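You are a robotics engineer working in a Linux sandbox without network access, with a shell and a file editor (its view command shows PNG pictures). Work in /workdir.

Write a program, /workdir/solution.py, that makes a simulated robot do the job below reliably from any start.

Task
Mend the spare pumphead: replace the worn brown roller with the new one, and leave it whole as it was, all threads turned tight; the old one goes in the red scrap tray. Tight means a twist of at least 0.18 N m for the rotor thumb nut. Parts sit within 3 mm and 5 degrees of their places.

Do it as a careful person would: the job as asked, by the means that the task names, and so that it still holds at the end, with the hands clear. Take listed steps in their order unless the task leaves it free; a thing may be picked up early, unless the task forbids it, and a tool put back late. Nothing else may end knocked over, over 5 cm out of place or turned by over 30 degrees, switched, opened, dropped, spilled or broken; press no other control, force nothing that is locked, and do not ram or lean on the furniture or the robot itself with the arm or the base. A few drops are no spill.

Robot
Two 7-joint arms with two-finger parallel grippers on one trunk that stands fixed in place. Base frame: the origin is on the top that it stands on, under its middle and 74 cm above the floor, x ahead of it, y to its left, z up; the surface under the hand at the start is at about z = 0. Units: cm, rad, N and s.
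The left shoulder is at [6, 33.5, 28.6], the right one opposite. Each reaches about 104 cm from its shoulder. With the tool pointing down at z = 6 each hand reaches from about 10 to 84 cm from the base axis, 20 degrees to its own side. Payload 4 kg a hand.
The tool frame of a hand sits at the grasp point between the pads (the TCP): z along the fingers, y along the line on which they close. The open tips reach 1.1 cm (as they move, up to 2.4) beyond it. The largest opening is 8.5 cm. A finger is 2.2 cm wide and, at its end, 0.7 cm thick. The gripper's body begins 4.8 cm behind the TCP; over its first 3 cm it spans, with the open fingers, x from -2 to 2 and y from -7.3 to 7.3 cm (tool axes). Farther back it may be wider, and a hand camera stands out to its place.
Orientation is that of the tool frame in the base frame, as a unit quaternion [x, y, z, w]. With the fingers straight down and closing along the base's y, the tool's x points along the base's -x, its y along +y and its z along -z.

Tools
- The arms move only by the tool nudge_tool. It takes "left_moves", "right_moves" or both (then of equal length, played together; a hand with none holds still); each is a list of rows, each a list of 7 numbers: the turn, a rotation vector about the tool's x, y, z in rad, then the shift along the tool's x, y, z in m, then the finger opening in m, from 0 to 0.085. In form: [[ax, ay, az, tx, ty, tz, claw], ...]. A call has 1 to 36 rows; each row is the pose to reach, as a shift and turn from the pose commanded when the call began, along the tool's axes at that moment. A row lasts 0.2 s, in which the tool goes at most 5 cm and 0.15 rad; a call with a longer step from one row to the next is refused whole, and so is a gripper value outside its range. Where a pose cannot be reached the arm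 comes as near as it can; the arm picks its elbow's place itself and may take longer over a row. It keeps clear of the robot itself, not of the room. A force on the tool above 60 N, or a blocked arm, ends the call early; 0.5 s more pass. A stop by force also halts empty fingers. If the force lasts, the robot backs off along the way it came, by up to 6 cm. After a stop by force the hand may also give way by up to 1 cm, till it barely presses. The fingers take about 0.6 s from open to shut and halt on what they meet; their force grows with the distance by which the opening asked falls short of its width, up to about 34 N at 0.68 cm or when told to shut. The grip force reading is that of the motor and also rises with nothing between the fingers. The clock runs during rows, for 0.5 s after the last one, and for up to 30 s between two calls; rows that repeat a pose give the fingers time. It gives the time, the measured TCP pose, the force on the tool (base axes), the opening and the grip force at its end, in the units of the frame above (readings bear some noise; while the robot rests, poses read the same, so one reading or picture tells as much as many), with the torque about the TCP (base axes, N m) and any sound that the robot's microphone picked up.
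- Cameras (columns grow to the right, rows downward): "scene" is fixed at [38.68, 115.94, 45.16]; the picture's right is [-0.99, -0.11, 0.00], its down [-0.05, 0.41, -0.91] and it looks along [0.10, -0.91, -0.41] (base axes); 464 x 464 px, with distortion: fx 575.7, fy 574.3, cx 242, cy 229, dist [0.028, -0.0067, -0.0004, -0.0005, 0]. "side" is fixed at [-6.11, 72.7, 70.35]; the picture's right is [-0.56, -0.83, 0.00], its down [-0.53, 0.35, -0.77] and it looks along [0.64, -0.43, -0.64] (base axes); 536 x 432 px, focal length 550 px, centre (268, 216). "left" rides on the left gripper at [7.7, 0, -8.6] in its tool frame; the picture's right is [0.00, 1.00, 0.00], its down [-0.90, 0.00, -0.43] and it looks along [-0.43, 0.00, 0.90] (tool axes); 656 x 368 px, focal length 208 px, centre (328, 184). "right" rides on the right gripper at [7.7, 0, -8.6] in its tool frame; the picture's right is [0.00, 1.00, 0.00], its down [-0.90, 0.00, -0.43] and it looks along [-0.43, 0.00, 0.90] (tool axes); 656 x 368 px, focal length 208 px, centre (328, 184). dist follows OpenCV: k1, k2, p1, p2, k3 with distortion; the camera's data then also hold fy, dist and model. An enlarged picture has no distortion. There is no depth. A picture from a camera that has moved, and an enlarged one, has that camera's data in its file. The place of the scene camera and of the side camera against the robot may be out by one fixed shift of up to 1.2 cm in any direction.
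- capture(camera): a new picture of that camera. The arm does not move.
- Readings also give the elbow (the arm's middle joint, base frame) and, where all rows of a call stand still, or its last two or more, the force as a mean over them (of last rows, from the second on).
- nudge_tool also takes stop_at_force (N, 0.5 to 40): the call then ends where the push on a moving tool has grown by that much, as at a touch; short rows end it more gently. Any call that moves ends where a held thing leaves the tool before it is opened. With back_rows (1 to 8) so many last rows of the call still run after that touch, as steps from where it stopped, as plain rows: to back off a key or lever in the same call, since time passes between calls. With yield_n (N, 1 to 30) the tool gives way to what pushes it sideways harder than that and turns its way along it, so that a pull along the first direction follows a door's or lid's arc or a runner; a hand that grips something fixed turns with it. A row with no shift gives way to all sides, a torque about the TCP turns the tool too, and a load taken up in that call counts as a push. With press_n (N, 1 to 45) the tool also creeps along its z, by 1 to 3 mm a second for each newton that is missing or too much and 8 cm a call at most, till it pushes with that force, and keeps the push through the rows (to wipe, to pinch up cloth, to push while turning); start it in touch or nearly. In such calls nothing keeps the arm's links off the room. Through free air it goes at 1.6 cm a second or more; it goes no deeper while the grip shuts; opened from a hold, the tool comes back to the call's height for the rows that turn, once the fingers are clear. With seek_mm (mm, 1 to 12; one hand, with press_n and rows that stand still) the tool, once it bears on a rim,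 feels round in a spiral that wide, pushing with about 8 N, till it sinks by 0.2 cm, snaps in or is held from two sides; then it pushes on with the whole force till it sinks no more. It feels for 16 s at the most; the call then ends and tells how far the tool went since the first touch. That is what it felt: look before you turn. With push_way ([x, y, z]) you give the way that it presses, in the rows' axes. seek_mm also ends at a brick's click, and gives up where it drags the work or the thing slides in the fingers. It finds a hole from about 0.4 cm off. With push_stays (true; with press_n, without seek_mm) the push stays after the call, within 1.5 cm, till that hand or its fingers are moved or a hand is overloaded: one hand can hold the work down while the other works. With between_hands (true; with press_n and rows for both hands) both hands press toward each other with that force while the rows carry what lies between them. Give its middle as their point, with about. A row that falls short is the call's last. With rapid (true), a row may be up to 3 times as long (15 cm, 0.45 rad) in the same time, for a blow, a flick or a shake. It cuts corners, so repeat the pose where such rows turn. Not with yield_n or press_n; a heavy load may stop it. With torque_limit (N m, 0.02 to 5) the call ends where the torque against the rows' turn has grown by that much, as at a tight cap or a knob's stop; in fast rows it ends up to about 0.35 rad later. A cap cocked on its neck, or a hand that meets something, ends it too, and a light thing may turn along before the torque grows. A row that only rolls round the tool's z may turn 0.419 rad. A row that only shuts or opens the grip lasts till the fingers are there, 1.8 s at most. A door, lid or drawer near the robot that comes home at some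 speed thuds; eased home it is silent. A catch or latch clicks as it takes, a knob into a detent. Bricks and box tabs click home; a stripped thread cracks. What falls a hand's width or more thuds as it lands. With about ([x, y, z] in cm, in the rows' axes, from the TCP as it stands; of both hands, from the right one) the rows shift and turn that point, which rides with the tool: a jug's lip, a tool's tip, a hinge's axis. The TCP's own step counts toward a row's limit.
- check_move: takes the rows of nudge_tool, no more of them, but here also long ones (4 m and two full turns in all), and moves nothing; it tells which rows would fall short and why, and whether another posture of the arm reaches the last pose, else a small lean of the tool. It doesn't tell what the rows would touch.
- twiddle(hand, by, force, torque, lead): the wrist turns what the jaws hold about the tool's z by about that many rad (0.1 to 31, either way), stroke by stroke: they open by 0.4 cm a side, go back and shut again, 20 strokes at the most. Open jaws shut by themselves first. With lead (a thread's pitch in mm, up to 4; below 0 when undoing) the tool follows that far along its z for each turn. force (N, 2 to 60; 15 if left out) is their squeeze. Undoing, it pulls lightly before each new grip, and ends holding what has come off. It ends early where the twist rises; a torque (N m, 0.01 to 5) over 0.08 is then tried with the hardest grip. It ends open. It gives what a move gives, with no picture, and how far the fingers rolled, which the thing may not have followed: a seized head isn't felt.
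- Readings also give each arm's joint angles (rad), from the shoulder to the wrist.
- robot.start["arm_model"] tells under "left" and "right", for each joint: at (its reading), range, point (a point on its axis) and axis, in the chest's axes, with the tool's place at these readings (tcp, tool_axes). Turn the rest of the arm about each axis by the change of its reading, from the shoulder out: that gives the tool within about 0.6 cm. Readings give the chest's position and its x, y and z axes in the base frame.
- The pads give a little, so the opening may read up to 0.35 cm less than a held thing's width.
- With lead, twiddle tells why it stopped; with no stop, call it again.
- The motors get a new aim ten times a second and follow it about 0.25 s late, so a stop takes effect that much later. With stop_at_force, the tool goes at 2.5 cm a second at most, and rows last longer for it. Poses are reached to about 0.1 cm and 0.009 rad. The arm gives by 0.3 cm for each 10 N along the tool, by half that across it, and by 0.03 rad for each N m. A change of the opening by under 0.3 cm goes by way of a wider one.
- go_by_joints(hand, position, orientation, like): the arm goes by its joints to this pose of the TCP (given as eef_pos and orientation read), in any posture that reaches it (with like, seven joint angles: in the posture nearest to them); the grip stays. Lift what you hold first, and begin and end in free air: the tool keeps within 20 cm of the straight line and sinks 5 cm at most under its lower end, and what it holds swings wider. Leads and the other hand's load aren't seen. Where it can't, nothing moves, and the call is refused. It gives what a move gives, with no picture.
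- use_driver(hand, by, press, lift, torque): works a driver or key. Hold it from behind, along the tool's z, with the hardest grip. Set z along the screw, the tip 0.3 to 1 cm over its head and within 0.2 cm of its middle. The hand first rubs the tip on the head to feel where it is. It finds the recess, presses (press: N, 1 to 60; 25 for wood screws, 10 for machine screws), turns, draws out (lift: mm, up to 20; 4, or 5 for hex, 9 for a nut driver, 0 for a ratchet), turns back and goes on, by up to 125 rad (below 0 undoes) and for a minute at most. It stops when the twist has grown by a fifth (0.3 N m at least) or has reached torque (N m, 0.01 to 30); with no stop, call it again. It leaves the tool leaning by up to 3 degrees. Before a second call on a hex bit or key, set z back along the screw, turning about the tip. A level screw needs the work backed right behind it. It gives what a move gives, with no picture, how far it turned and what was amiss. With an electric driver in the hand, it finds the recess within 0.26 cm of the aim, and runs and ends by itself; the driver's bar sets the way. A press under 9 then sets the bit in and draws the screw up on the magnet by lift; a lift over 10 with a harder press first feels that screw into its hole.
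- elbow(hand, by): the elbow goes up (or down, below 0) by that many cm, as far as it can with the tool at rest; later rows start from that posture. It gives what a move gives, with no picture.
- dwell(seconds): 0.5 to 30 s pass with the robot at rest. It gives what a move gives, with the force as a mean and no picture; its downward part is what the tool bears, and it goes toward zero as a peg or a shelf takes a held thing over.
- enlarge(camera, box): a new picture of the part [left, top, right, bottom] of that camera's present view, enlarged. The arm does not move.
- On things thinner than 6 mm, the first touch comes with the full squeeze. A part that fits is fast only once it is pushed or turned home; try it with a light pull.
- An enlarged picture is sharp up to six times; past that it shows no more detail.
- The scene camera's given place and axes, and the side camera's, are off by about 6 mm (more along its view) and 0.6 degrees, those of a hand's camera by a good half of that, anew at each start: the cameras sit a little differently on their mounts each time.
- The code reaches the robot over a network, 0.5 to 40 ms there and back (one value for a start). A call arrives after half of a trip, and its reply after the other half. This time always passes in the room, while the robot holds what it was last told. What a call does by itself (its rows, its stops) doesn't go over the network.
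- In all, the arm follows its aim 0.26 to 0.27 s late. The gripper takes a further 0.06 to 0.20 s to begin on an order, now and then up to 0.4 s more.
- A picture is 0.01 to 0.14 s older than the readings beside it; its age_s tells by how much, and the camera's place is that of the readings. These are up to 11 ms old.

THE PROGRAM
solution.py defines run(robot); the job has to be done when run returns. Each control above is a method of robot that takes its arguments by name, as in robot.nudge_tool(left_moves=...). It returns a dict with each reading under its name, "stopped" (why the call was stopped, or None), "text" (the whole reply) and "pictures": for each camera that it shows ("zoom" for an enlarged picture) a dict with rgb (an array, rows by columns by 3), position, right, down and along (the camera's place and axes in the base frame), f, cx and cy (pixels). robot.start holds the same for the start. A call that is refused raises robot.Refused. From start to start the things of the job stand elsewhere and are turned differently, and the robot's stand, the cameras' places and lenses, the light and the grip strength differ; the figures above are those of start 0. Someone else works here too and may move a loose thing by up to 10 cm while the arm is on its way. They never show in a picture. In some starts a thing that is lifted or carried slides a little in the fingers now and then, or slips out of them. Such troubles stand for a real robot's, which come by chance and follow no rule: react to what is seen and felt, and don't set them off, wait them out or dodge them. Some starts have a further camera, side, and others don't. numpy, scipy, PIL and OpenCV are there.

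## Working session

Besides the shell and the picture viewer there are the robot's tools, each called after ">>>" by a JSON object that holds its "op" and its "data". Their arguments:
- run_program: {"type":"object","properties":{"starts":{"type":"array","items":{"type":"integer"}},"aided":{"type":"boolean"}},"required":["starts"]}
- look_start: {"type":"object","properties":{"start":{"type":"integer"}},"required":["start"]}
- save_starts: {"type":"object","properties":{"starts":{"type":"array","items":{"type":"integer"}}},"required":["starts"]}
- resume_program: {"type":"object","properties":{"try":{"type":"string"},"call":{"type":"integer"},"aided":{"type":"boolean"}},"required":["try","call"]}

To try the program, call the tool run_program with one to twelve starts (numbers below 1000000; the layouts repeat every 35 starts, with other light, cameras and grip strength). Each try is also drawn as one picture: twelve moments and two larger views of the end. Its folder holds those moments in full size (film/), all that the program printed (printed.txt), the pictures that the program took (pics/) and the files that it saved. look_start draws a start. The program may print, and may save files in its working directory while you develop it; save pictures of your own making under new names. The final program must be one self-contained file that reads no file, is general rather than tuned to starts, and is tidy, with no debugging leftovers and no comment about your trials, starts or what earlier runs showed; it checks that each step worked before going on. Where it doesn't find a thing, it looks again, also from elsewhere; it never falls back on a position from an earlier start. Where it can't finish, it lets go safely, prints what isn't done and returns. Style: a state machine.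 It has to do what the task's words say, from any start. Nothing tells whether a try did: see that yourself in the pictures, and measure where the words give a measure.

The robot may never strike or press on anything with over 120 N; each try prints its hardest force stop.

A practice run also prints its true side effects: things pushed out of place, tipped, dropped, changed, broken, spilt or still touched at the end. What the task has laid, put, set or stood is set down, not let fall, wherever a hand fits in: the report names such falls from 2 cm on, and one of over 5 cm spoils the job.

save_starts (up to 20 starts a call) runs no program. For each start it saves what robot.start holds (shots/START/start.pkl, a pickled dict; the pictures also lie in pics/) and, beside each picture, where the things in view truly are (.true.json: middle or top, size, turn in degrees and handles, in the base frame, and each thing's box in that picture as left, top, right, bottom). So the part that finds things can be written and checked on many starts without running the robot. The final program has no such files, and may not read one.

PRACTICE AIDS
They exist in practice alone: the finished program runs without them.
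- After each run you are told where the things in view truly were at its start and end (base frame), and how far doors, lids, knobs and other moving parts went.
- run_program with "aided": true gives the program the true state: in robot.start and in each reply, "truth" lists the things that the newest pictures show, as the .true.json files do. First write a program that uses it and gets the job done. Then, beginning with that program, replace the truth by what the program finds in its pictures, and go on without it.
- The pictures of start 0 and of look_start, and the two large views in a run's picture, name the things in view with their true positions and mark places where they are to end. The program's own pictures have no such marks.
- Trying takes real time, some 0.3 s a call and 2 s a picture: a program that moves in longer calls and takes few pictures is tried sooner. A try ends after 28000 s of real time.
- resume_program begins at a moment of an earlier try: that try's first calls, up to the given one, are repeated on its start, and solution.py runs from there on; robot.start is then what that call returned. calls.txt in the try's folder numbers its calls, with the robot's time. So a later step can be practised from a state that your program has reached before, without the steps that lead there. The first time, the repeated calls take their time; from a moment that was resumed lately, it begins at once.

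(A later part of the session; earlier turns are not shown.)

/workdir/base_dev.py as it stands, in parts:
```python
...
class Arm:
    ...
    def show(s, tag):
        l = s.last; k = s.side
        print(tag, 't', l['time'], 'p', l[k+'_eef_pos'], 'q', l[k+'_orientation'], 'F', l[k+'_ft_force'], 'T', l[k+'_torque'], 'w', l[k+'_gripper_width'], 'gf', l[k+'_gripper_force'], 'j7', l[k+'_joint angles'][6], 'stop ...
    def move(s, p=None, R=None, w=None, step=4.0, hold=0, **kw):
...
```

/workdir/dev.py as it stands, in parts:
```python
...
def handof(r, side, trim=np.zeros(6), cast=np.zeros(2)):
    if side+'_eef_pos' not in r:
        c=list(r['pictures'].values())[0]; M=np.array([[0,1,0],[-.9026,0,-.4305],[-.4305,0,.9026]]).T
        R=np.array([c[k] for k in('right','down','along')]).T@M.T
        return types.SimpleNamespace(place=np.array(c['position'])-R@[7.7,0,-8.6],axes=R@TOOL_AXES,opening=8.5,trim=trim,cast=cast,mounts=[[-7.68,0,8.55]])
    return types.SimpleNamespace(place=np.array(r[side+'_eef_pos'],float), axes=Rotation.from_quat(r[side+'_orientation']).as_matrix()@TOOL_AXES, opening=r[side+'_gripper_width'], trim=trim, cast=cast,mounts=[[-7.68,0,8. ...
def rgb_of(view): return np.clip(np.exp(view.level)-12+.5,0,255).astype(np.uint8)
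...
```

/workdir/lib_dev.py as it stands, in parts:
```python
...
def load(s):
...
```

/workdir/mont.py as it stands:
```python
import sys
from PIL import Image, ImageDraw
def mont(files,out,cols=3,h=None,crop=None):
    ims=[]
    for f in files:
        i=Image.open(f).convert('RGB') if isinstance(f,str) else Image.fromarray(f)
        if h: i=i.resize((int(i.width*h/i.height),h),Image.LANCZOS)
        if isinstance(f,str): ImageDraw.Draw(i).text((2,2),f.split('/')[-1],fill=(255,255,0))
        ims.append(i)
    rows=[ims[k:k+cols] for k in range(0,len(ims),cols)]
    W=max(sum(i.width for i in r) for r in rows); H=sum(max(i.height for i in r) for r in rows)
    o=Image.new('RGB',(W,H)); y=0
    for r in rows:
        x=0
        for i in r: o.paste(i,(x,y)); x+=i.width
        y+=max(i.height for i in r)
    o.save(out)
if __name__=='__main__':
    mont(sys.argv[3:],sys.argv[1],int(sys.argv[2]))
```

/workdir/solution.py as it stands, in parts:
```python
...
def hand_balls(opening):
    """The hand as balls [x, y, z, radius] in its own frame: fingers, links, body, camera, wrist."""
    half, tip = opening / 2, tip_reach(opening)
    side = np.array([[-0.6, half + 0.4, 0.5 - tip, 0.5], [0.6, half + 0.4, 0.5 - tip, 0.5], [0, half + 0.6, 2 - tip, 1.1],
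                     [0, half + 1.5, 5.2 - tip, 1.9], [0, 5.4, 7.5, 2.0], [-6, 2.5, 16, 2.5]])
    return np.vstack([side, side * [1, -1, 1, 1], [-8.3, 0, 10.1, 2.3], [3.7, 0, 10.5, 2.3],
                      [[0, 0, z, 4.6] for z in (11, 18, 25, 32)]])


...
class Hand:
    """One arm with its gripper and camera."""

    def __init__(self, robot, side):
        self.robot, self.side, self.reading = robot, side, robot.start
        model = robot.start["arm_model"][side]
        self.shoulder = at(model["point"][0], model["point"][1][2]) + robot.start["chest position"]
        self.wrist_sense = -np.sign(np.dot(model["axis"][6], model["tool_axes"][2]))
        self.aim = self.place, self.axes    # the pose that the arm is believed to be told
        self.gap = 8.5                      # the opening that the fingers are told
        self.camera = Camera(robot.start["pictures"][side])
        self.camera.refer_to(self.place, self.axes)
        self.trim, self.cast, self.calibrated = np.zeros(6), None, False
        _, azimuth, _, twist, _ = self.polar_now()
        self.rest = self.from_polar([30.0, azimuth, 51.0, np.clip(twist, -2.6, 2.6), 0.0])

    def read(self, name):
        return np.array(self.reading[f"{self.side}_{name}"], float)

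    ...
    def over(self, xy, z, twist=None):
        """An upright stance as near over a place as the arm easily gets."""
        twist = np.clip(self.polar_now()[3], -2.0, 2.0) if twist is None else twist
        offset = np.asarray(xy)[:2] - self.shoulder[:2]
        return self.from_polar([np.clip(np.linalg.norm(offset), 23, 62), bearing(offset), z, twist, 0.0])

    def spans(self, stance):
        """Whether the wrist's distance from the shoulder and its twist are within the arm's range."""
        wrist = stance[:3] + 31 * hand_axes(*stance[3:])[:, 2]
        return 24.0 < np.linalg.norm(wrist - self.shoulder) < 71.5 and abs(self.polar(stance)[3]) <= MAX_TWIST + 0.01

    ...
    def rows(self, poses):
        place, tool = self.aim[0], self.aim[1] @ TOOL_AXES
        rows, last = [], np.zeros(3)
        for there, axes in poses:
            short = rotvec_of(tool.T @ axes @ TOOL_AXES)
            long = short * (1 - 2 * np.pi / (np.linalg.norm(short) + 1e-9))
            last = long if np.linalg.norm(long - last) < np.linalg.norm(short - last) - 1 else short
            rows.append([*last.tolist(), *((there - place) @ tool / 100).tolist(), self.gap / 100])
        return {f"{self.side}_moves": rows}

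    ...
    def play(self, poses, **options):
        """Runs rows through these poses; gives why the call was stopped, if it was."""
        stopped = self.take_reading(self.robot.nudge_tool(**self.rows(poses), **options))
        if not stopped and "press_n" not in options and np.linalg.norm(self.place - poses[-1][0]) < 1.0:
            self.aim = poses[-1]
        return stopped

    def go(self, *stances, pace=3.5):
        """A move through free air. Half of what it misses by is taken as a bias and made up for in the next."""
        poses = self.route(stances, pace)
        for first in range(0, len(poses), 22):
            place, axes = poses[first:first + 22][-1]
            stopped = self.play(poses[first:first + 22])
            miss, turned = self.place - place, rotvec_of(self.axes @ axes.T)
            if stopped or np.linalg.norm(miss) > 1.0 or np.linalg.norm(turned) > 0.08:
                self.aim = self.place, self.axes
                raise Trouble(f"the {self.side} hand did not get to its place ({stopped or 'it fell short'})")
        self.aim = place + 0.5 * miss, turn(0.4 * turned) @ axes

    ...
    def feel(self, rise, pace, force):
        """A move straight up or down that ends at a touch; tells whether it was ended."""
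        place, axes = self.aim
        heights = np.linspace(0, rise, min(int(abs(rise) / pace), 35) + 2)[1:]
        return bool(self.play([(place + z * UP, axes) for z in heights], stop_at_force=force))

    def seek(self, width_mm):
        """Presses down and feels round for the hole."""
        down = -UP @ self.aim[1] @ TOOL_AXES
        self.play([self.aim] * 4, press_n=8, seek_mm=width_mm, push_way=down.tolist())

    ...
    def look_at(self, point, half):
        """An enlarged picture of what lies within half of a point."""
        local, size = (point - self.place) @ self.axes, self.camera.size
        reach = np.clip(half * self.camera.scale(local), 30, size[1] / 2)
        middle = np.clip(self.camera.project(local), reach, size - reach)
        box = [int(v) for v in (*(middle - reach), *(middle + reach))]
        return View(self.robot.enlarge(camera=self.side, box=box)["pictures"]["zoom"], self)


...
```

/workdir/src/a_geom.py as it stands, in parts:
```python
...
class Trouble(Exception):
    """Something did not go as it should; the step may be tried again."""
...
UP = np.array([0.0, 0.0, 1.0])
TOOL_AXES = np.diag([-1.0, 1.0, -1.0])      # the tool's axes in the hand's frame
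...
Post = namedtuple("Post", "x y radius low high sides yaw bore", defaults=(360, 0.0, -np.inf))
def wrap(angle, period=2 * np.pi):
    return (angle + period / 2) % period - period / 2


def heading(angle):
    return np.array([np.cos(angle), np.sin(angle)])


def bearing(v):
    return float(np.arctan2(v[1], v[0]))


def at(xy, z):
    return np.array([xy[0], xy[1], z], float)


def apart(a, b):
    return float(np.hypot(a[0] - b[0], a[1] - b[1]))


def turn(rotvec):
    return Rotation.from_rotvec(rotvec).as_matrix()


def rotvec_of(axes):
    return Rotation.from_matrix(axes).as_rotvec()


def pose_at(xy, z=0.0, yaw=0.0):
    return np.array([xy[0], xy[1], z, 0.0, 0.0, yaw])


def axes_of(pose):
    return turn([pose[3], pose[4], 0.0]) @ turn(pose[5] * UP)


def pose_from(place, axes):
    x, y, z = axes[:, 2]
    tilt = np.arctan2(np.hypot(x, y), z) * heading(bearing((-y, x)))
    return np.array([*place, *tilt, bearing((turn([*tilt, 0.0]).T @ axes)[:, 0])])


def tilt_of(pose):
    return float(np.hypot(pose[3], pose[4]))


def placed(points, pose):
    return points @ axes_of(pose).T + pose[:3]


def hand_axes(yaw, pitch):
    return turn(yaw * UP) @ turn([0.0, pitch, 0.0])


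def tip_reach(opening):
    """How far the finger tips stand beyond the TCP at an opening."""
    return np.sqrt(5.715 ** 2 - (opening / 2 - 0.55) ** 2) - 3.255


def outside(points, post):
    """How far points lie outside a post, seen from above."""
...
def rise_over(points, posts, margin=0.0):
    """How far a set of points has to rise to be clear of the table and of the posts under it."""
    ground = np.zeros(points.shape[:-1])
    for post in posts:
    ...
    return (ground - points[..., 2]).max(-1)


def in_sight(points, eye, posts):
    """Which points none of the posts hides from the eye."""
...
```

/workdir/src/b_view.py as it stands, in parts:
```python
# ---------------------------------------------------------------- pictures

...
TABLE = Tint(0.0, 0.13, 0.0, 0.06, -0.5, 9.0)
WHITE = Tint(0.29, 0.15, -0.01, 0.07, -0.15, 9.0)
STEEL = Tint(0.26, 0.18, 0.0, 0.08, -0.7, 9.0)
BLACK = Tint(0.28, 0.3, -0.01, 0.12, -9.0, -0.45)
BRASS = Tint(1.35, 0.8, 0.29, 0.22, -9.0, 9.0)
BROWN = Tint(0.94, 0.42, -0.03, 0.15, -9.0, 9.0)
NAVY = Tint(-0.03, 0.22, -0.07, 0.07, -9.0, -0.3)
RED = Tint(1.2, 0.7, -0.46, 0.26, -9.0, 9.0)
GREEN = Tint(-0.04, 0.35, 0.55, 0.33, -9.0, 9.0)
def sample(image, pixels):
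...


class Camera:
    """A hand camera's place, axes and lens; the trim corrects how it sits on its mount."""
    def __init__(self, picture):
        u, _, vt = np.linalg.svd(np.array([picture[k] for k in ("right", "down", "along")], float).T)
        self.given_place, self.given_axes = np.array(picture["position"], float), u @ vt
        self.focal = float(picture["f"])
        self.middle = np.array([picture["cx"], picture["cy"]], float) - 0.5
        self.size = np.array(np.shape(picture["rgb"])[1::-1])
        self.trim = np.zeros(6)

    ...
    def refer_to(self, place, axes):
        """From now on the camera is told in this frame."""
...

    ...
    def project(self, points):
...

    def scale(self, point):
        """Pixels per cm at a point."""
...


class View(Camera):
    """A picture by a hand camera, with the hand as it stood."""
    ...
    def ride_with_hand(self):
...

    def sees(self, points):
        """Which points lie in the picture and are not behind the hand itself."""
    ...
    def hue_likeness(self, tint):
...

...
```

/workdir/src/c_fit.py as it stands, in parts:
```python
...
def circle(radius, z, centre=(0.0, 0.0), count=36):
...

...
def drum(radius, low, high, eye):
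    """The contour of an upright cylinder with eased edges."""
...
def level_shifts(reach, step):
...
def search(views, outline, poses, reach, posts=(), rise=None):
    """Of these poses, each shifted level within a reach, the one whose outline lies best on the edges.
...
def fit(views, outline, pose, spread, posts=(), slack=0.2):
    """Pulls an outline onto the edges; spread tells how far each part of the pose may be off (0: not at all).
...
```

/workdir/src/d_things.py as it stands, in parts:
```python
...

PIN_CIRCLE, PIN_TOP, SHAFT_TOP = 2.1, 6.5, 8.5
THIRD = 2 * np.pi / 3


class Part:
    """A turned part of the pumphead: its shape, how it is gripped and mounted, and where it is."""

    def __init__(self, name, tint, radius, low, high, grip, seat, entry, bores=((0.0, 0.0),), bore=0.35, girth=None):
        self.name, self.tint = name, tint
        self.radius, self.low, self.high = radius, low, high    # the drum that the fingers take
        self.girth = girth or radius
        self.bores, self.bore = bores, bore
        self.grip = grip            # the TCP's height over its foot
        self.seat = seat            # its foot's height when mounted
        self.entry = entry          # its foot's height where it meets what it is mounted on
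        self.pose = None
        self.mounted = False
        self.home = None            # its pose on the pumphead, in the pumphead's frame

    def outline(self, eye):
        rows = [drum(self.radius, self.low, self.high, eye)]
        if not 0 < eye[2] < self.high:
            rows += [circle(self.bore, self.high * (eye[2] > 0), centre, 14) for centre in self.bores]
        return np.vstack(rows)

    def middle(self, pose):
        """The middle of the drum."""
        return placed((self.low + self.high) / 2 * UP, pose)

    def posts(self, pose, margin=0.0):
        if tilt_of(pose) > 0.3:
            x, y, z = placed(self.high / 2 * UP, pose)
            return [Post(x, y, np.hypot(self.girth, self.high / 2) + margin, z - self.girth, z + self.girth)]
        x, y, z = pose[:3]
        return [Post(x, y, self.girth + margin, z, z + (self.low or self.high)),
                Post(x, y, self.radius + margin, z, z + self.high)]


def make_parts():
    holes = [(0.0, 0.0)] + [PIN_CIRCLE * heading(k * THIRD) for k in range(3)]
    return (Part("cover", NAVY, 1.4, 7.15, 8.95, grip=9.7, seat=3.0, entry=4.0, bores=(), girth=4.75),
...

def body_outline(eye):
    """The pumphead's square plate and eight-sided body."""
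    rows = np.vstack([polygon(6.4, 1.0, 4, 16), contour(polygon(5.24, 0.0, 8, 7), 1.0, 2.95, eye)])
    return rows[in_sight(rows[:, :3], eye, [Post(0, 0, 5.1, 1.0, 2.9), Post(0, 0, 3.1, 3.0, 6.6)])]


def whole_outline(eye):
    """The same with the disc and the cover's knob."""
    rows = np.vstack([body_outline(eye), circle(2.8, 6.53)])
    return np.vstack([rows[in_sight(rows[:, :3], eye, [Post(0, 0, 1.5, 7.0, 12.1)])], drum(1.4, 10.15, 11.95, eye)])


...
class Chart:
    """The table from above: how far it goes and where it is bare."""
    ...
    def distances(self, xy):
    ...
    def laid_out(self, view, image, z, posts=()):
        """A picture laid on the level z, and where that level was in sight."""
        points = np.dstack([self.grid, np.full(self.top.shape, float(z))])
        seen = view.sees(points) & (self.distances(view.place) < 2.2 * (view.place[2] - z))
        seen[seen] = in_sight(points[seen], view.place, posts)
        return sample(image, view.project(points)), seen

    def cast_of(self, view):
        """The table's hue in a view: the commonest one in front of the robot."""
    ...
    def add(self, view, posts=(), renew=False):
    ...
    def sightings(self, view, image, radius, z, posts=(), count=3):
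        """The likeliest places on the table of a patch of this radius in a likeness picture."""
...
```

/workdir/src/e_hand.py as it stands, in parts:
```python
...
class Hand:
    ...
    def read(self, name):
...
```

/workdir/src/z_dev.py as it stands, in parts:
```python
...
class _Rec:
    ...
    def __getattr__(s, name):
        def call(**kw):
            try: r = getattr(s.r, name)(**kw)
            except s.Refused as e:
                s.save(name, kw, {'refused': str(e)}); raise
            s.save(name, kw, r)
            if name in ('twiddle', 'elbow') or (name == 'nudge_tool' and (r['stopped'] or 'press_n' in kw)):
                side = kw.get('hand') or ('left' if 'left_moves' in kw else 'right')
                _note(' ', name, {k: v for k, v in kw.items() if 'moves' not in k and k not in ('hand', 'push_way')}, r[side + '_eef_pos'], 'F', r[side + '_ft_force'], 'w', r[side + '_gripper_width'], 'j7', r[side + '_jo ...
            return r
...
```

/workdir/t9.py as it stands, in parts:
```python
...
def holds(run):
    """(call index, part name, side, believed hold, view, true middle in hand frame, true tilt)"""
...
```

View /workdir/view/a.png

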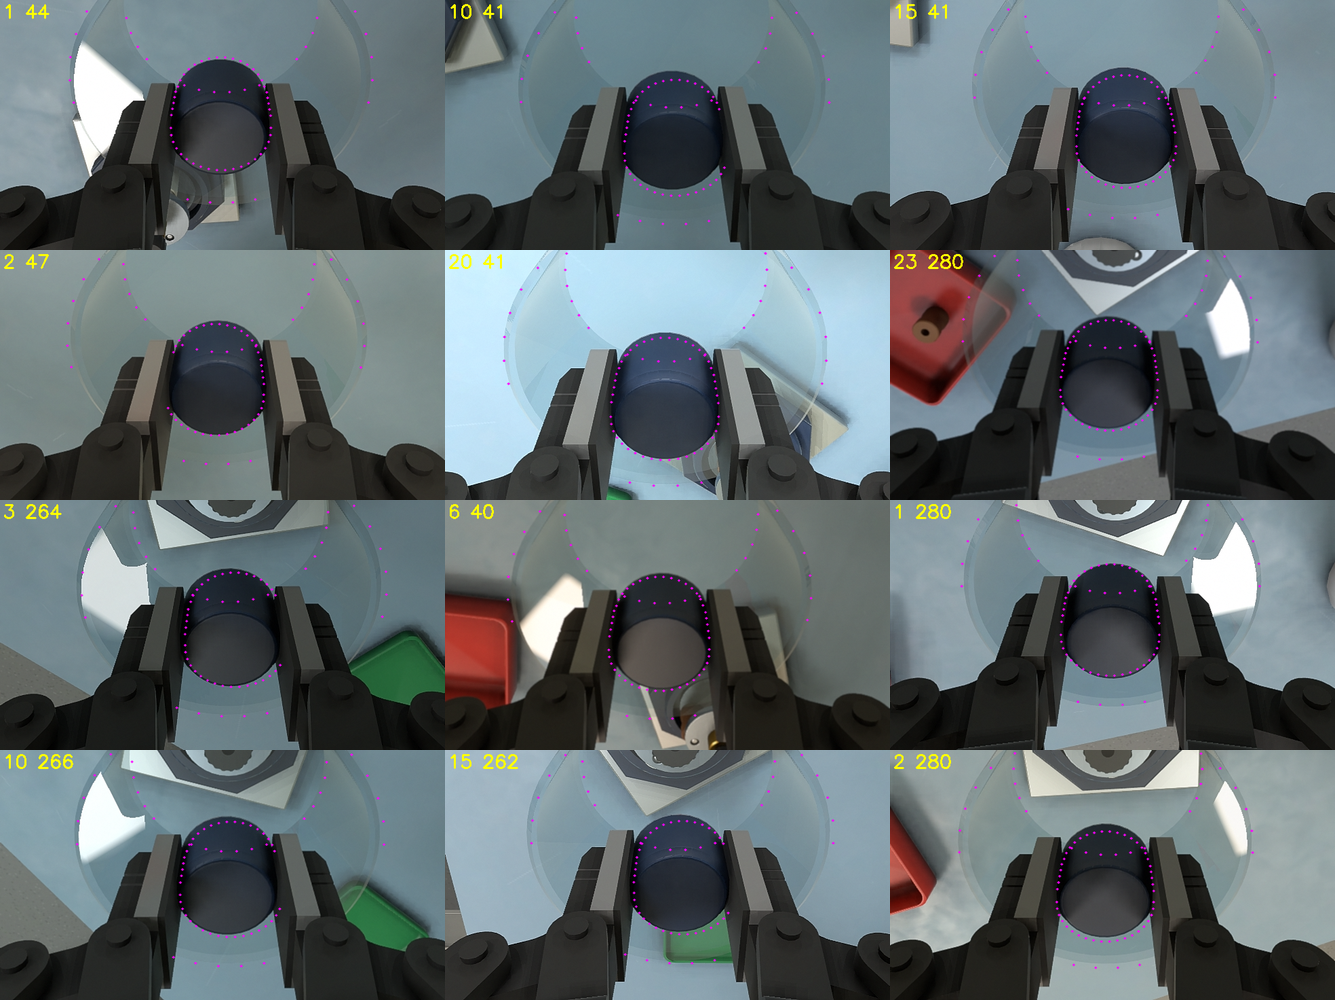

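```bash
cd /workdir && python - <<'EOF'
f='/workdir/src/d_things.py'
s=open(f).read()
a=s.index('PIN_CIRCLE, PIN_TOP'); b=s.index('def body_outline')
s=s[:a]+'''PIN_CIRCLE, PIN_TOP, SHAFT_TOP = 2.1, 6.5, 8.5
THIRD = 2 * np.pi / 3


class Part:
    """A turned part of the pumphead: its shape, how it is gripped and mounted, and where it is."""

    def __init__(self, name, tint, drum, grip, seat, entry, foot=None, bore=0.35, holes=(), rims=()):
        self.name, self.tint = name, tint
        self.radius, self.low, self.high = drum     # the drum that the fingers take
        self.foot = foot or self.radius             # its radius below the drum
        self.girth = max(self.foot, self.radius)
        self.even = self.low == 0                   # both its ends are alike
        self.bore, self.holes, self.rims = bore, holes, rims
        self.grip = grip            # the TCP's height over its foot
        self.seat = seat            # its foot's height when mounted
        self.entry = entry          # its foot's height where it meets what it is mounted on
        self.pose = None
        self.mounted = False
        self.home = None            # its pose on the pumphead, in the pumphead's frame

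    def outline(self, eye, holes=False):
        rows = [drum(self.radius, self.low, self.high, eye)]
        if self.bore and not 0 < eye[2] < self.high:
            centres = [(0.0, 0.0), *(self.holes if holes else ())]
            rows += [circle(self.bore, self.high * (eye[2] > 0), centre, 14) for centre in centres]
        for rim in (circle(radius, z, count=20) for radius, z in self.rims):
            rows.append(rim[in_sight(rim[:, :3], eye, [Post(0, 0, self.radius + 0.1, self.low, self.high)])])
        return np.vstack(rows)

    def outline_with_holes(self, eye):
        return self.outline(eye, holes=True)

    def shell(self, inset=0.0):
        """Points on its surface."""
        rings = [(self.foot, z) for z in np.linspace(0, self.low, int(self.low / 2.5) + 2)]
        rings += [(self.radius, (self.low + self.high) / 2), (self.radius, self.high)]
        rings += [(self.radius / 2, 0.0)] * (self.radius > 2)
        return np.vstack([circle(radius - inset, z, count=int(4 * radius) + 6)[:, :3] for radius, z in rings])

    def middle(self, pose):
        """The middle of the drum."""
        return placed((self.low + self.high) / 2 * UP, pose)

    def width(self, axis):
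        """Its width between the fingers, with its axis as given in the hand's frame."""
        return self.high if abs(axis[1]) > 0.7 else 2 * self.radius

    def posts(self, pose):
        if tilt_of(pose) > 0.3:
            points = placed(self.shell(), pose)
            return [Post(*points.mean(0)[:2], np.hypot(self.girth, self.high / 2), 0, points[:, 2].max())]
        x, y, z = pose[:3]
        return [Post(x, y, self.foot, z, z + self.low), Post(x, y, self.radius, z + self.low, z + self.high)]


def make_parts():
    holes = [PIN_CIRCLE * heading(k * THIRD) for k in range(3)]
    return (Part("cover", NAVY, (1.4, 7.1, 8.97), grip=9.7, seat=3.0, entry=4.0, foot=4.75, bore=0.0,
                 rims=((4.7, 6.9), (4.4, 0.0))),
            Part("thumb nut", BLACK, (1.26, 0.7, 1.7), grip=2.7, seat=7.8, entry=SHAFT_TOP, foot=0.9, bore=0.3),
            Part("collar", BRASS, (1.1, 0.0, 1.2), grip=2.65, seat=6.6, entry=SHAFT_TOP),
            Part("disc", STEEL, (2.8, 0.0, 0.6), grip=2.1, seat=6.0, entry=SHAFT_TOP, holes=holes),
            Part("worn roller", BROWN, (1.0, 0.0, 2.4), grip=3.5, seat=3.5, entry=PIN_TOP),
            Part("new roller", WHITE, (1.0, 0.0, 2.4), grip=3.5, seat=3.5, entry=PIN_TOP))


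'''+s[b:]
s=s.replace('drum(1.4, 10.15, 11.95, eye)','drum(1.4, 10.1, 11.97, eye)')
open(f,'w').write(s)
EOF
cat > t7.py <<'EOF'
from dev import *
H=pickle.load(open('/tmp/holds.pkl','rb')); ims=[]
def vw(h):
    p,pl,ax,w,T=h[5]; return View(p,types.SimpleNamespace(axes=ax,opening=w,trim=T,cast=np.zeros(2),mounts=[[-7.68,0,8.55]])).ride_with_hand()
C=[h for h in H if h[2]=='cover']; V=[vw(h) for h in C]
c=make_parts()[0]
def run(show=False):
    out=[]
    for h,v in zip(C,V):
        p0=pose_at(h[6],h[6][2]-4.55)
        p=search([v],c.outline,[p0],0.4); p,s=fit([v],c.outline,p,[.5,.3,.5,0,.2,0]); out.append([*(p-p0)[[0,1,2,4]],s,p[1]])
    out=np.array(out)
    if show: print(out)
    return out.mean(0).round(3),out.std(0).round(3)
print(run(True))
for k,vals in (('radius',(1.38,1.42,1.44)),('low',(7.0,7.05,7.15)),('high',(8.9,9.0,9.05)),('rims',(((4.75,6.9),(4.4,0)),((4.7,7.0),(4.4,0)),((4.65,6.9),(4.4,0)),((4.7,6.9),(4.45,0)),((4.7,6.9),(4.35,0)),((4.4,0),)))):
    o=getattr(c,k)
    for x in vals: setattr(c,k,x); print(k,x,*run())
    setattr(c,k,o)
EOF
python t7.py
```

```text
[[ 0.158 -0.031 -0.046 -0.004  0.934  0.007]
 [ 0.113  0.062 -0.028 -0.01   0.9    0.019]
 [-0.073 -0.102 -0.141 -0.013  0.845  0.006]
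 [-0.03  -0.11  -0.129 -0.005  0.867  0.013]
 [-0.203 -0.053 -0.004 -0.003  0.796  0.01 ]
 [-0.095 -0.129 -0.033 -0.008  0.872  0.009]
 [-0.054  0.08  -0.077  0.002  0.792 -0.011]
 [-0.088 -0.028 -0.116 -0.01   0.904 -0.021]
 [-0.054  0.005 -0.027 -0.008  0.802 -0.034]
 [ 0.022 -0.102  0.019 -0.001  0.767 -0.071]
 [ 0.04  -0.058 -0.178 -0.003  0.869 -0.047]
 [-0.12  -0.139 -0.162 -0.008  0.828  0.013]
 [-0.035 -0.156 -0.061 -0.004  0.893  0.005]
 [-0.152  0.215 -0.026 -0.002  0.701 -0.017]
 [ 0.091  0.056 -0.159 -0.011  0.86   0.008]
 [ 0.046  0.059 -0.109 -0.006  0.861  0.008]
 [ 0.149  0.221 -0.052 -0.006  0.843 -0.   ]
 [ 0.     0.158 -0.017 -0.01   0.863  0.   ]
 [ 0.014  0.212 -0.029 -0.007  0.858 -0.003]
 [ 0.264  0.169 -0.091 -0.004  0.81  -0.015]
 [ 0.141  0.186 -0.11  -0.007  0.859 -0.012]
 [ 0.073  0.266 -0.087 -0.004  0.802  0.012]]
(array([ 0.009,  0.036, -0.076, -0.006,  0.842, -0.006]), array([0.112, 0.133, 0.055, 0.004, 0.051, 0.022]))
radius 1.38 [-0.094  0.04   0.016 -0.002  0.812 -0.001] [0.107 0.133 0.064 0.004 0.041 0.019]
radius 1.42 [ 0.019  0.033 -0.082 -0.004  0.792 -0.008] [0.124 0.132 0.056 0.004 0.049 0.024]
radius 1.44 [ 0.068  0.027 -0.137 -0.004  0.744 -0.014] [0.122 0.129 0.063 0.003 0.064 0.042]
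low 7.0 [ 0.011  0.039 -0.086  0.001  0.905 -0.002] [0.116 0.134 0.058 0.003 0.032 0.021]
low 7.05 [ 0.008  0.037 -0.077 -0.002  0.906 -0.005] [0.115 0.134 0.055 0.004 0.036 0.021]
low 7.15 [-0.009  0.036 -0.053 -0.009  0.791 -0.005] [0.111 0.135 0.066 0.004 0.059 0.023]
high 8.9 [-0.075  0.038  0.002  0.     0.768 -0.004] [0.095 0.133 0.075 0.005 0.049 0.022]
high 9.0 [ 0.022  0.035 -0.088 -0.007  0.891 -0.006] [0.113 0.133 0.053 0.004 0.05  0.021]
high 9.05 [ 0.066  0.038 -0.134 -0.01   0.895 -0.003] [0.124 0.135 0.066 0.004 0.04  0.022]
rims ((4.75, 6.9), (4.4, 0)) [-0.018  0.039 -0.093 -0.001  0.8   -0.002] [0.106 0.133 0.072 0.004 0.031 0.021]
rims ((4.7, 7.0), (4.4, 0)) [-0.026  0.038 -0.1    0.     0.814 -0.003] [0.117 0.134 0.078 0.006 0.052 0.023]
rims ((4.65, 6.9), (4.4, 0)) [-0.059  0.033  0.02  -0.004  0.831 -0.008] [0.126 0.134 0.065 0.004 0.055 0.02 ]
rims ((4.7, 6.9), (4.45, 0)) [-0.036  0.037 -0.093  0.001  0.836 -0.004] [0.115 0.133 0.049 0.005 0.051 0.02 ]
rims ((4.7, 6.9), (4.35, 0)) [ 0.036  0.036 -0.073 -0.01   0.825 -0.005] [0.109 0.133 0.059 0.004 0.052 0.022]
rims ((4.4, 0),) [-0.024  0.035 -0.042 -0.004  0.848 -0.006] [0.114 0.134 0.073 0.004 0.052 0.021]
```

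```bash
cd /workdir && python - <<'EOF'
def sub(f,a,b,n=1):
    s=open(f).read(); assert s.count(a)>=1,(f,a); open(f,'w').write(s.replace(a,b) if n==0 else s.replace(a,b,n))
f='src/d_things.py'
sub(f,'(1.4, 7.1, 8.97)','(1.4, 7.0, 9.0)'); sub(f,'(4.7, 6.9), (4.4','(4.7, 6.87), (4.4'); sub(f,'drum(1.4, 10.1, 11.97, eye)','drum(1.4, 10.05, 12.0, eye)')
sub(f,'''        """A picture laid on the level z, and where that level was in sight."""
        points = np.dstack([self.grid, np.full(self.top.shape, float(z))])
        seen = view.sees(points) & (self.distances(view.place) < 2.2 * (view.place[2] - z))
        seen[seen] = in_sight(points[seen], view.place, posts)
''','''        """A picture laid on the level z, and where it shows something other than the hand and the posts."""
        eye, points = view.place, np.dstack([self.grid, np.full(self.top.shape, float(z))])
        seen = view.sees(points) & (self.distances(eye) < 2.2 * (eye[2] - z))
        seen[seen] = in_sight(eye + (points[seen] - eye) * eye[2] / (eye[2] - z), eye, posts)
''')
EOF
cat > src/e_hand.py <<'EOF'
# ---------------------------------------------------------------- the hands

TRAVEL = 16.0       # the TCP's height on the way, with nothing in the fingers
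MAX_TWIST = 2.45    # how far the wrist is turned either way from its middle
ROOM = 1.6          # how much wider than a part the fingers open


def raised(stance, by):
    return stance + [0, 0, by, 0, 0]


def hand_balls(opening):
    """The hand as balls [x, y, z, radius] in its own frame: fingers, links, body, camera, wrist."""
    half, tip = opening / 2, tip_reach(opening)
    side = np.array([[-0.6, half + 0.4, 0.5 - tip, 0.5], [0.6, half + 0.4, 0.5 - tip, 0.5],
                     [0, half + 0.6, 2.2 - tip, 1.0], [0, half + 1.5, 5.2 - tip, 1.9],
                     [0, 5.4, 7.5, 2.0], [-6, 2.5, 16, 2.5]])
    return np.vstack([side, side * [1, -1, 1, 1], [-8.3, 0, 10.1, 2.3], [3.7, 0, 10.5, 2.3],
                      [[0, 0, z, 4.6] for z in (11, 18, 25, 32)]])


def lowest(stance, balls, posts, margin=0.0):
    """The least height of a stance at which these balls stay over the table and the posts."""
    undersides = stance[:3] + balls[:, :3] @ hand_axes(*stance[3:]).T - balls[:, 3:] * UP
    return stance[2] + rise_over(undersides, posts, margin + balls[:, 3])


def crowding(stance, balls, posts):
    """A cost that grows as these balls come near the posts."""
    centres = stance[:3] + balls[:, :3] @ hand_axes(*stance[3:]).T
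    gaps = np.array([np.hypot(np.maximum(outside(centres, post), 0), np.maximum(centres[:, 2] - post.high, 0))
                     for post in posts]) - balls[:, 3]
    return float((np.maximum(2 - gaps.min(1), 0) ** 2).sum())


class Hand:
    """One arm with its gripper and camera."""

    def __init__(self, robot, side):
        self.robot, self.side, self.reading = robot, side, robot.start
        model = robot.start["arm_model"][side]
        self.shoulder = at(model["point"][0], model["point"][1][2]) + robot.start["chest position"]
        self.wrist_sense = -np.sign(np.dot(model["axis"][6], model["tool_axes"][2]))
        self.aim = self.place, self.axes    # the pose that the arm is believed to be told
        self.gap = 8.5                      # the opening that the fingers are told
        self.sounds = ""
        self.camera = Camera(robot.start["pictures"][side])
        self.camera.refer_to(self.place, self.axes)
        self.mounts = [self.camera.given_place]     # the camera's place on the hand, as each picture gives it
        self.trim, self.cast, self.calibrated = np.zeros(6), None, False
        _, azimuth, _, twist, _ = self.polar(self.stance)
        self.lookout = self.from_polar([30.0, azimuth, 51.0, np.clip(twist, -2.6, 2.6), 0.0])
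        self.porch = self.from_polar([32.0, azimuth, 46.0, 0.0, 0.0])       # on the way to the rest
        self.rest = self.from_polar([58.0, azimuth, 85.0, 0.0, 1.4])        # over the other arm's way

    def read(self, name):
        return np.array(self.reading[f"{self.side}_{name}"], float)

    @property
    def place(self):
        return self.read("eef_pos")

    @property
    def axes(self):
        return Rotation.from_quat(self.read("orientation")).as_matrix() @ TOOL_AXES

    @property
    def opening(self):
        return float(self.read("gripper_width"))

    @property
    def stance(self):
        place, axes = self.aim
        by_wrist = bearing(place - self.shoulder) + np.pi + self.wrist_sense * self.read("joint angles")[6]
        yaw = by_wrist + wrap(bearing((axes[1, 1], -axes[0, 1])) - by_wrist)
        return np.array([*place, yaw, np.arctan2(-axes[2, 0], axes[2, 2])])

    @property
    def twist(self):
        return self.polar(self.stance)[3]

    @property
    def parked(self):
        return self.place[2] > self.lookout[2] + 5

    # Ways are laid out as [radius, azimuth, z, twist, pitch] round the shoulder,
    # so that they keep their distance from it and the wrist stays within its range.

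    def polar(self, stance):
        azimuth = bearing(stance[:3] - self.shoulder)
        return np.array([apart(stance, self.shoulder), azimuth, stance[2], stance[3] - azimuth - np.pi, stance[4]])

    def from_polar(self, polar):
        radius, azimuth, z, twist, pitch = polar
        return np.array([*(self.shoulder[:2] + radius * heading(azimuth)), z, twist + azimuth + np.pi, pitch])

    def unwound(self, stance):
        """The same stance with the wrist turned least."""
        twist = self.polar(stance)[3]
        return stance + [0, 0, 0, wrap(twist) - twist, 0]

    def over(self, xy, z, twist=None):
        """An upright stance as near over a place as the arm easily gets."""
        twist = np.clip(self.twist, -2.0, 2.0) if twist is None else twist
        offset = np.asarray(xy)[:2] - self.shoulder[:2]
        return self.from_polar([np.clip(np.linalg.norm(offset), 23, 62), bearing(offset), z, twist, 0.0])

    def spans(self, stance):
        """Whether the wrist's distance from the shoulder and its twist are within the arm's range."""
        wrist = stance[:3] + 31 * hand_axes(*stance[3:])[:, 2]
        return 24.0 < np.linalg.norm(wrist - self.shoulder) < 71.5 and abs(self.polar(stance)[3]) <= MAX_TWIST + 0.01

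    def way(self, stances, pace, turn_pace=0.13):
        """The stances, a row apart, that lead from the present one through these."""
        corners, way = [self.polar(stance) for stance in (self.stance, *stances)], []
        for a, b in zip(corners, corners[1:]):
            d = b - a
            length, angle = np.linalg.norm([d[0], d[1] * max(a[0], b[0]), d[2]]), np.hypot(d[1] + d[3], d[4])
            shares = np.linspace(0, 1, int(max(length / pace, angle / turn_pace)) + 2)[1:]
            way += [self.from_polar(a + share * d) for share in shares]
        return way

    def poses(self, stances, pace, turn_pace=0.13):
        return [(stance[:3], hand_axes(*stance[3:])) for stance in self.way(stances, pace, turn_pace)]

    def corners_to(self, stance, height):
        """The corners of a way that crosses at a height or more and ends over a stance."""
        here, there = self.stance, raised(stance, max(height - stance[2], 0))
        if self.parked:
            return [self.porch, there]
        return [raised(here, height - here[2]), there] if here[2] < height - 1 else [there]

    def rows(self, poses):
        place, tool = self.aim[0], self.aim[1] @ TOOL_AXES
        rows, last = [], np.zeros(3)
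        for there, axes in poses:
            short = rotvec_of(tool.T @ axes @ TOOL_AXES)
            long = short * (1 - 2 * np.pi / (np.linalg.norm(short) + 1e-9))
            last = long if np.linalg.norm(long - last) < np.linalg.norm(short - last) - 1 else short
            rows.append([*last.tolist(), *((there - place) @ tool / 100).tolist(), self.gap / 100])
        return {f"{self.side}_moves": rows}

    def can_reach(self, stance, height=TRAVEL):
        poses = self.poses(self.corners_to(stance, height) + [stance], 14.0, 0.45)
        return "short" not in self.robot.check_move(**self.rows(poses[-36:]))["text"]

    def take_reading(self, reading):
        self.reading = reading
        self.aim = self.place, self.axes
        self.sounds += f" {reading.get('heard', '')}"
        return reading["stopped"]

    def play(self, poses, **options):
        """Runs rows through these poses; gives why the call was stopped, if it was."""
        stopped = self.take_reading(self.robot.nudge_tool(**self.rows(poses), **options))
        if not stopped and "press_n" not in options and np.linalg.norm(self.place - poses[-1][0]) < 1.0:
            self.aim = poses[-1]
        return stopped

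    def go(self, *stances, pace=3.5):
        """A move through free air. Half of what it misses by is taken as a bias and made up for in the next."""
        poses = self.poses(stances, pace)
        for first in range(0, len(poses), 22):
            place, axes = poses[first:first + 22][-1]
            stopped = self.play(poses[first:first + 22])
            miss, turned = self.place - place, rotvec_of(self.axes @ axes.T)
            if stopped or np.linalg.norm(miss) > 1.0 or np.linalg.norm(turned) > 0.08:
                self.aim = self.place, self.axes
                raise Trouble(f"the {self.side} hand did not get to its place ({stopped or 'it fell short'})")
        self.aim = place + 0.5 * miss, turn(0.4 * turned) @ axes

    def travel(self, stance, height=TRAVEL):
        self.go(*self.corners_to(stance, height))
        out, elbow = heading(bearing(self.place - self.shoulder)), self.read("elbow") - self.shoulder
        if abs(out[0] * elbow[1] - out[1] * elbow[0]) > 15:
            self.take_reading(self.robot.elbow(hand=self.side, by=15))

    def settle(self, stance):
        for _ in range(3):
            self.go(stance, pace=1.5)
            if np.linalg.norm(self.place - stance[:3]) < 0.1:
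                return

    def feel(self, rise, pace, force):
        """A move straight up or down that ends at a touch; tells whether it was ended."""
        place, axes = self.aim
        heights = np.linspace(0, rise, min(int(abs(rise) / pace), 35) + 2)[1:]
        return bool(self.play([(place + z * UP, axes) for z in heights], stop_at_force=force))

    def seek(self, width_mm):
        """Presses down and feels round for the hole."""
        down = -UP @ self.aim[1] @ TOOL_AXES
        self.play([self.aim] * 4, press_n=8, seek_mm=width_mm, push_way=down.tolist())

    def set_fingers(self, gap):
        self.gap = min(gap, 8.5)
        self.play([self.aim] * 2)

    def twiddle(self, **options):
        stopped = self.take_reading(self.robot.twiddle(hand=self.side, **options))
        self.gap = 0.0 if self.read("gripper_force") > 5 else self.opening
        return stopped or ""

    def park(self):
        if np.linalg.norm(self.place - self.rest[:3]) > 2.0:
            self.go(*self.corners_to(self.porch, TRAVEL), self.rest)

    def view_of(self, picture):
        self.mounts.append((picture["position"] - self.place) @ self.axes)
        return View(picture, self)

    def look(self):
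        return self.view_of(self.robot.capture(camera=self.side)["pictures"][self.side])

    def look_at(self, point, half):
        """An enlarged picture of what lies within half of a point."""
        local, size = (point - self.place) @ self.axes, self.camera.size
        reach = np.clip(half * self.camera.scale(local), 30, size[1] / 2)
        middle = np.clip(self.camera.project(local), reach, size - reach)
        box = [int(v) for v in (*(middle - reach), *(middle + reach))]
        return self.view_of(self.robot.enlarge(camera=self.side, box=box)["pictures"]["zoom"])


EOF
cat > src/f_scene.py <<'EOF'
# ---------------------------------------------------------------- what is known of the bench

LEANING = 0.2       # the tilt from which a part no longer counts as upright
SURE = 0.68         # the score from which a part counts as seen


def widened(posts, margin):
    return [post._replace(radius=post.radius + margin) for post in posts]


class Bench:
    """Where the things are, and the looks that tell it."""

    def __init__(self, hands):
        self.hands, self.chart = hands, Chart()
        self.cover, self.nut, self.collar, self.disc, self.worn, self.new = self.parts = make_parts()
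        self.head = None            # the pumphead's pose
        self.pins = []              # the three rollers' homes
        self.scrap = None           # the middles of the red and the green tray
        self.spares = None

    def robot_posts(self):
        return [Post(*hand.shoulder[:2], 5.5, 0, 45) for hand in self.hands] + [Post(0, 0, 5.5, 0, 60)]

    def head_posts(self):
        """The plate, the body, the rotor with its ring and shaft, the pins and the sound rollers."""
        if self.head is None:
            return []
        x, y, yaw = self.head[[0, 1, 5]]
        posts = [Post(x, y, 6.4, 0, 1.0, 4, yaw), Post(x, y, 5.24, 0, 3.0, 8, yaw), Post(x, y, 3.1, 0, 3.5),
                 Post(x, y, 4.35, 0, 4.0, bore=3.65), Post(x, y, 0.3, 0, SHAFT_TOP)]
        for home in self.pins:
            x, y, _ = placed(home[:3], self.head)
            posts += [Post(x, y, 0.3, 0, PIN_TOP)] + [Post(x, y, 1.0, 0, 5.9)] * (home is not self.worn.home)
        return posts

    def part_posts(self, but=None):
        return [post for part in self.parts if part is not but and part.pose is not None
                for post in part.posts(part.pose)]

    def solids(self, but=None):
        """What a part can rest on."""
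        floors = [Post(*xy, 5.5, 0, 0.4) for xy in (self.scrap, self.spares) if xy is not None]
        return self.head_posts() + self.part_posts(but) + floors

    def obstacles(self, but=None):
        """The same with the trays' rims."""
        trays = ((self.scrap, 7.8, 2.8), (self.spares, 6.7, 1.2))
        return self.solids(but) + [Post(*xy, radius, 0, top) for xy, radius, top in trays if xy is not None]

    def seat_of(self, part):
        return pose_from(placed(part.home[:3], self.head), axes_of(self.head) @ axes_of(part.home))

    def is_seated(self, part, pose):
        return np.linalg.norm(pose[:3] - self.seat_of(part)[:3]) < 0.3 and tilt_of(pose) < 0.08

    def place_head(self, pose):
        self.head = pose
        for part in self.parts:
            if part.mounted:
                part.pose = self.seat_of(part)

    def set_mounted(self, part, home=None):
        part.home = part.home if home is None else home
        part.mounted, part.pose = True, self.seat_of(part)

    def free_spot(self, part, hands):
        """A bare place for a part, near the pumphead, with room for the fingers and easy to reach."""
        chart = self.chart
        free = chart.bare & chart.top
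        for post in self.obstacles(but=part) + widened(self.robot_posts(), 6.0):
            free &= outside(chart.grid, post) > 0
        room = chart.room(free) - part.girth
        cost = chart.distances(self.head) + 4 * np.maximum(7 - room, 0) + 1000 * (room < 2.5)
        cost += 2 * np.maximum(14 - chart.room(chart.top), 0)
        for hand in hands:
            radius = chart.distances(hand.shoulder)
            cost += 3 * np.maximum(np.abs(radius - 46) - 14, 0) + 1000 * (np.abs(radius - 47) > 21)
        if cost.min() > 1000:
            raise Trouble(f"there is no room to set the {part.name} down")
        return chart.grid[np.unravel_index(cost.argmin(), cost.shape)]

    # ---- looking for the pumphead and the trays

    def overview(self, hand, posts=()):
        view = hand.look()
        if hand.cast is None:
            view.cast = hand.cast = self.chart.cast_of(view)
        self.chart.add(view, self.robot_posts() + self.head_posts() + self.part_posts() + list(posts),
                       renew=self.head is not None and view.place[2] < 45)
        return view

    def see_head(self, hand, poses, reach, posts=()):
        """A close look for the pumphead near one of these poses."""
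        views = [hand.look_at(poses[0][:3] + 2 * UP, 8.5 + reach)]
        posts = list(posts) + [Post(*poses[0][:2], 1.5, 7.0, 12.1 if self.cover.mounted else 9.5)]
        pose = search(views, body_outline, poses, reach, posts)
        pose, share = fit(views, body_outline, pose, [1, 1, 0 if hand.calibrated else 0.5, 0, 0, 0.1], posts, 0.3)
        return pose if share > 0.5 else None

    def spot_head(self, hand, view):
        other = 1 - view.likeness(TABLE) - view.hue_likeness(RED) - view.hue_likeness(GREEN)
        yaw = 0.0 if self.head is None else self.head[5]
        for xy in self.chart.sightings(view, other, 6.0, 1.5, self.robot_posts()):
            pose = self.see_head(hand, [pose_at(xy, 0, yaw + a) for a in np.linspace(-0.75, 0.75, 16)], 3.0)
            if pose is not None:
                return pose_at(pose, 0.0, pose[5])
        return None

    def spot_tray(self, _, view, tint=RED):
        places = self.chart.sightings(view, view.likeness(tint), 5.0, 1.0, count=1)
        return places[0] if places else None

    def share_of(self, tint, views, points, posts=()):
        """How many of these points, of those in sight, have a tint's hue."""
        likeness = [0.0]
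        for view in views:
            seen = view.sees(points) & in_sight(points, view.place, posts)
            likeness += list(sample(view.hue_likeness(tint), view.project(points))[0, seen])
        return float(np.mean(likeness))

    def red_round(self, hand, xy, radius, posts):
        """How much of a ring round a place lies in the scrap tray."""
        ring = circle(radius, 0.4, xy)[:, :3]
        return self.share_of(RED, [hand.look_at(at(xy, 0.4), radius + 1.5)], ring, posts)

    # ---- looking for the parts

    def judge(self, views, part, pose, spread, posts=()):
        """Fits a part near a pose. Gives the pose, and how well outline and colour bear it out."""
        pose, share = fit(views, part.outline, pose, [*spread, 0.0], posts)
        if part.holes:
            spins = [pose + [0, 0, 0, 0, 0, a] for a in np.arange(-THIRD / 2, THIRD / 2, 0.06)]
            pose = search(views, part.outline_with_holes, spins, 0.05, posts)
            pose, share = fit(views, part.outline_with_holes, pose, [*spread, 0.1], posts)
        body = placed(circle(0.6 * part.radius, part.high - 0.2, count=24)[:, :3], pose)
        return pose, share * min(1.0, 0.3 + 2 * self.share_of(part.tint, views, body, posts))

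    def rises(self, part, pose, shifts):
        """How far a part has to rise from a pose, at each of these shifts, to rest on what is under it."""
        posts = [post for post in self.solids(but=part) if apart(post, pose) < post.radius + part.high + 8]
        return rise_over(placed(part.shell(inset=0.15), pose) + shifts[:, None], posts)

    def tilted(self, part, xy, tilt, count):
        """Poses of a part on the table with this tilt, toward so many sides, and its drum over a place."""
        poses, yaw = [], 0.0 if part.pose is None else part.pose[5]
        for side in np.arange(count) * 2 * np.pi / count:
            pose = np.array([0.0, 0.0, 0.0, *(tilt * heading(side)), yaw])
            pose[:2] = xy[:2] - part.middle(pose)[:2]
            pose[2] = rise_over(placed(part.shell(), pose), [post for post in self.solids(part) if post.high < 0.5])
            poses.append(pose)
        return poses

    def resting_poses(self, part, xy):
        """The ways in which a part can stand or lie on the table, in groups of one kind each."""
        kinds = [(0.0, 1)] + [(np.pi, 1)] * (part is self.nut) + [(np.pi / 2, 24)] * (part is not self.disc)
        return [self.tilted(part, xy, tilt, count) for tilt, count in kinds]

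    def see_part(self, hand, part, groups, reach):
        """A close look for a part near these groups of poses. Gives its pose, or None."""
        views = [hand.look_at(part.middle(groups[0][0]), part.girth + reach + 1.5)]
        posts, best, best_score = self.solids(but=part), None, SURE
        for poses in groups:
            tilt = 0.15 if LEANING < tilt_of(poses[0]) < 3.0 else 0.0
            start = search(views, part.outline, poses, reach, posts)
            pose, score = self.judge(views, part, start, [1, 1, 0.03 if hand.calibrated else 0.5, tilt, tilt], posts)
            if score > best_score:
                best, best_score = pose + [0, 0, part.middle(start)[2] - part.middle(pose)[2], 0, 0, 0], score + 0.03
        return best

    def spot_part(self, hand, view, part):
        """Looks for a part that lies free on the table."""
        posts = self.robot_posts() + widened(self.head_posts() + self.part_posts(but=part), 0.5)
        for xy in self.chart.sightings(view, view.likeness(part.tint), part.radius, (part.low + part.high) / 2, posts):
            pose = self.see_part(hand, part, self.resting_poses(part, xy), max(1.5, 0.35 * part.high))
            if pose is not None:
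                return pose
        return None

    def comb(self, views, part, centre):
        """Looks in several views for a part that rests in any pose on or against the things round a place."""
        step = np.clip(0.5 / np.hypot(part.girth, part.high / 2), 0.2, 0.35)
        most = np.pi / 2 + np.pi / 2 * (part is self.nut)
        tilts = np.linspace(0, most, int(most / step) + 1)
        poses = [pose for tilt in tilts for pose in self.tilted(part, centre, tilt, 1 + int(2 * np.pi * np.sin(tilt) / step))]
        starts = [] if part.home is None else [self.seat_of(part)]
        for shift in level_shifts(8.0, 5.0)[level_shifts(8.0, 5.0).__abs__().sum(1) < 16]:
            starts.append(search(views, part.outline, [pose + [*shift, 0, 0, 0] for pose in poses], 2.4,
                                 rise=lambda pose, shifts: self.rises(part, pose, shifts)))
        pose, score = max((self.judge(views, part, start, [0.5, 0.5, 0.5, 0.2, 0.2], self.solids(but=part))
                           for start in starts), key=lambda result: result[1])
        return pose if score > 0.55 else None


EOF
```

```text
(no output)
```

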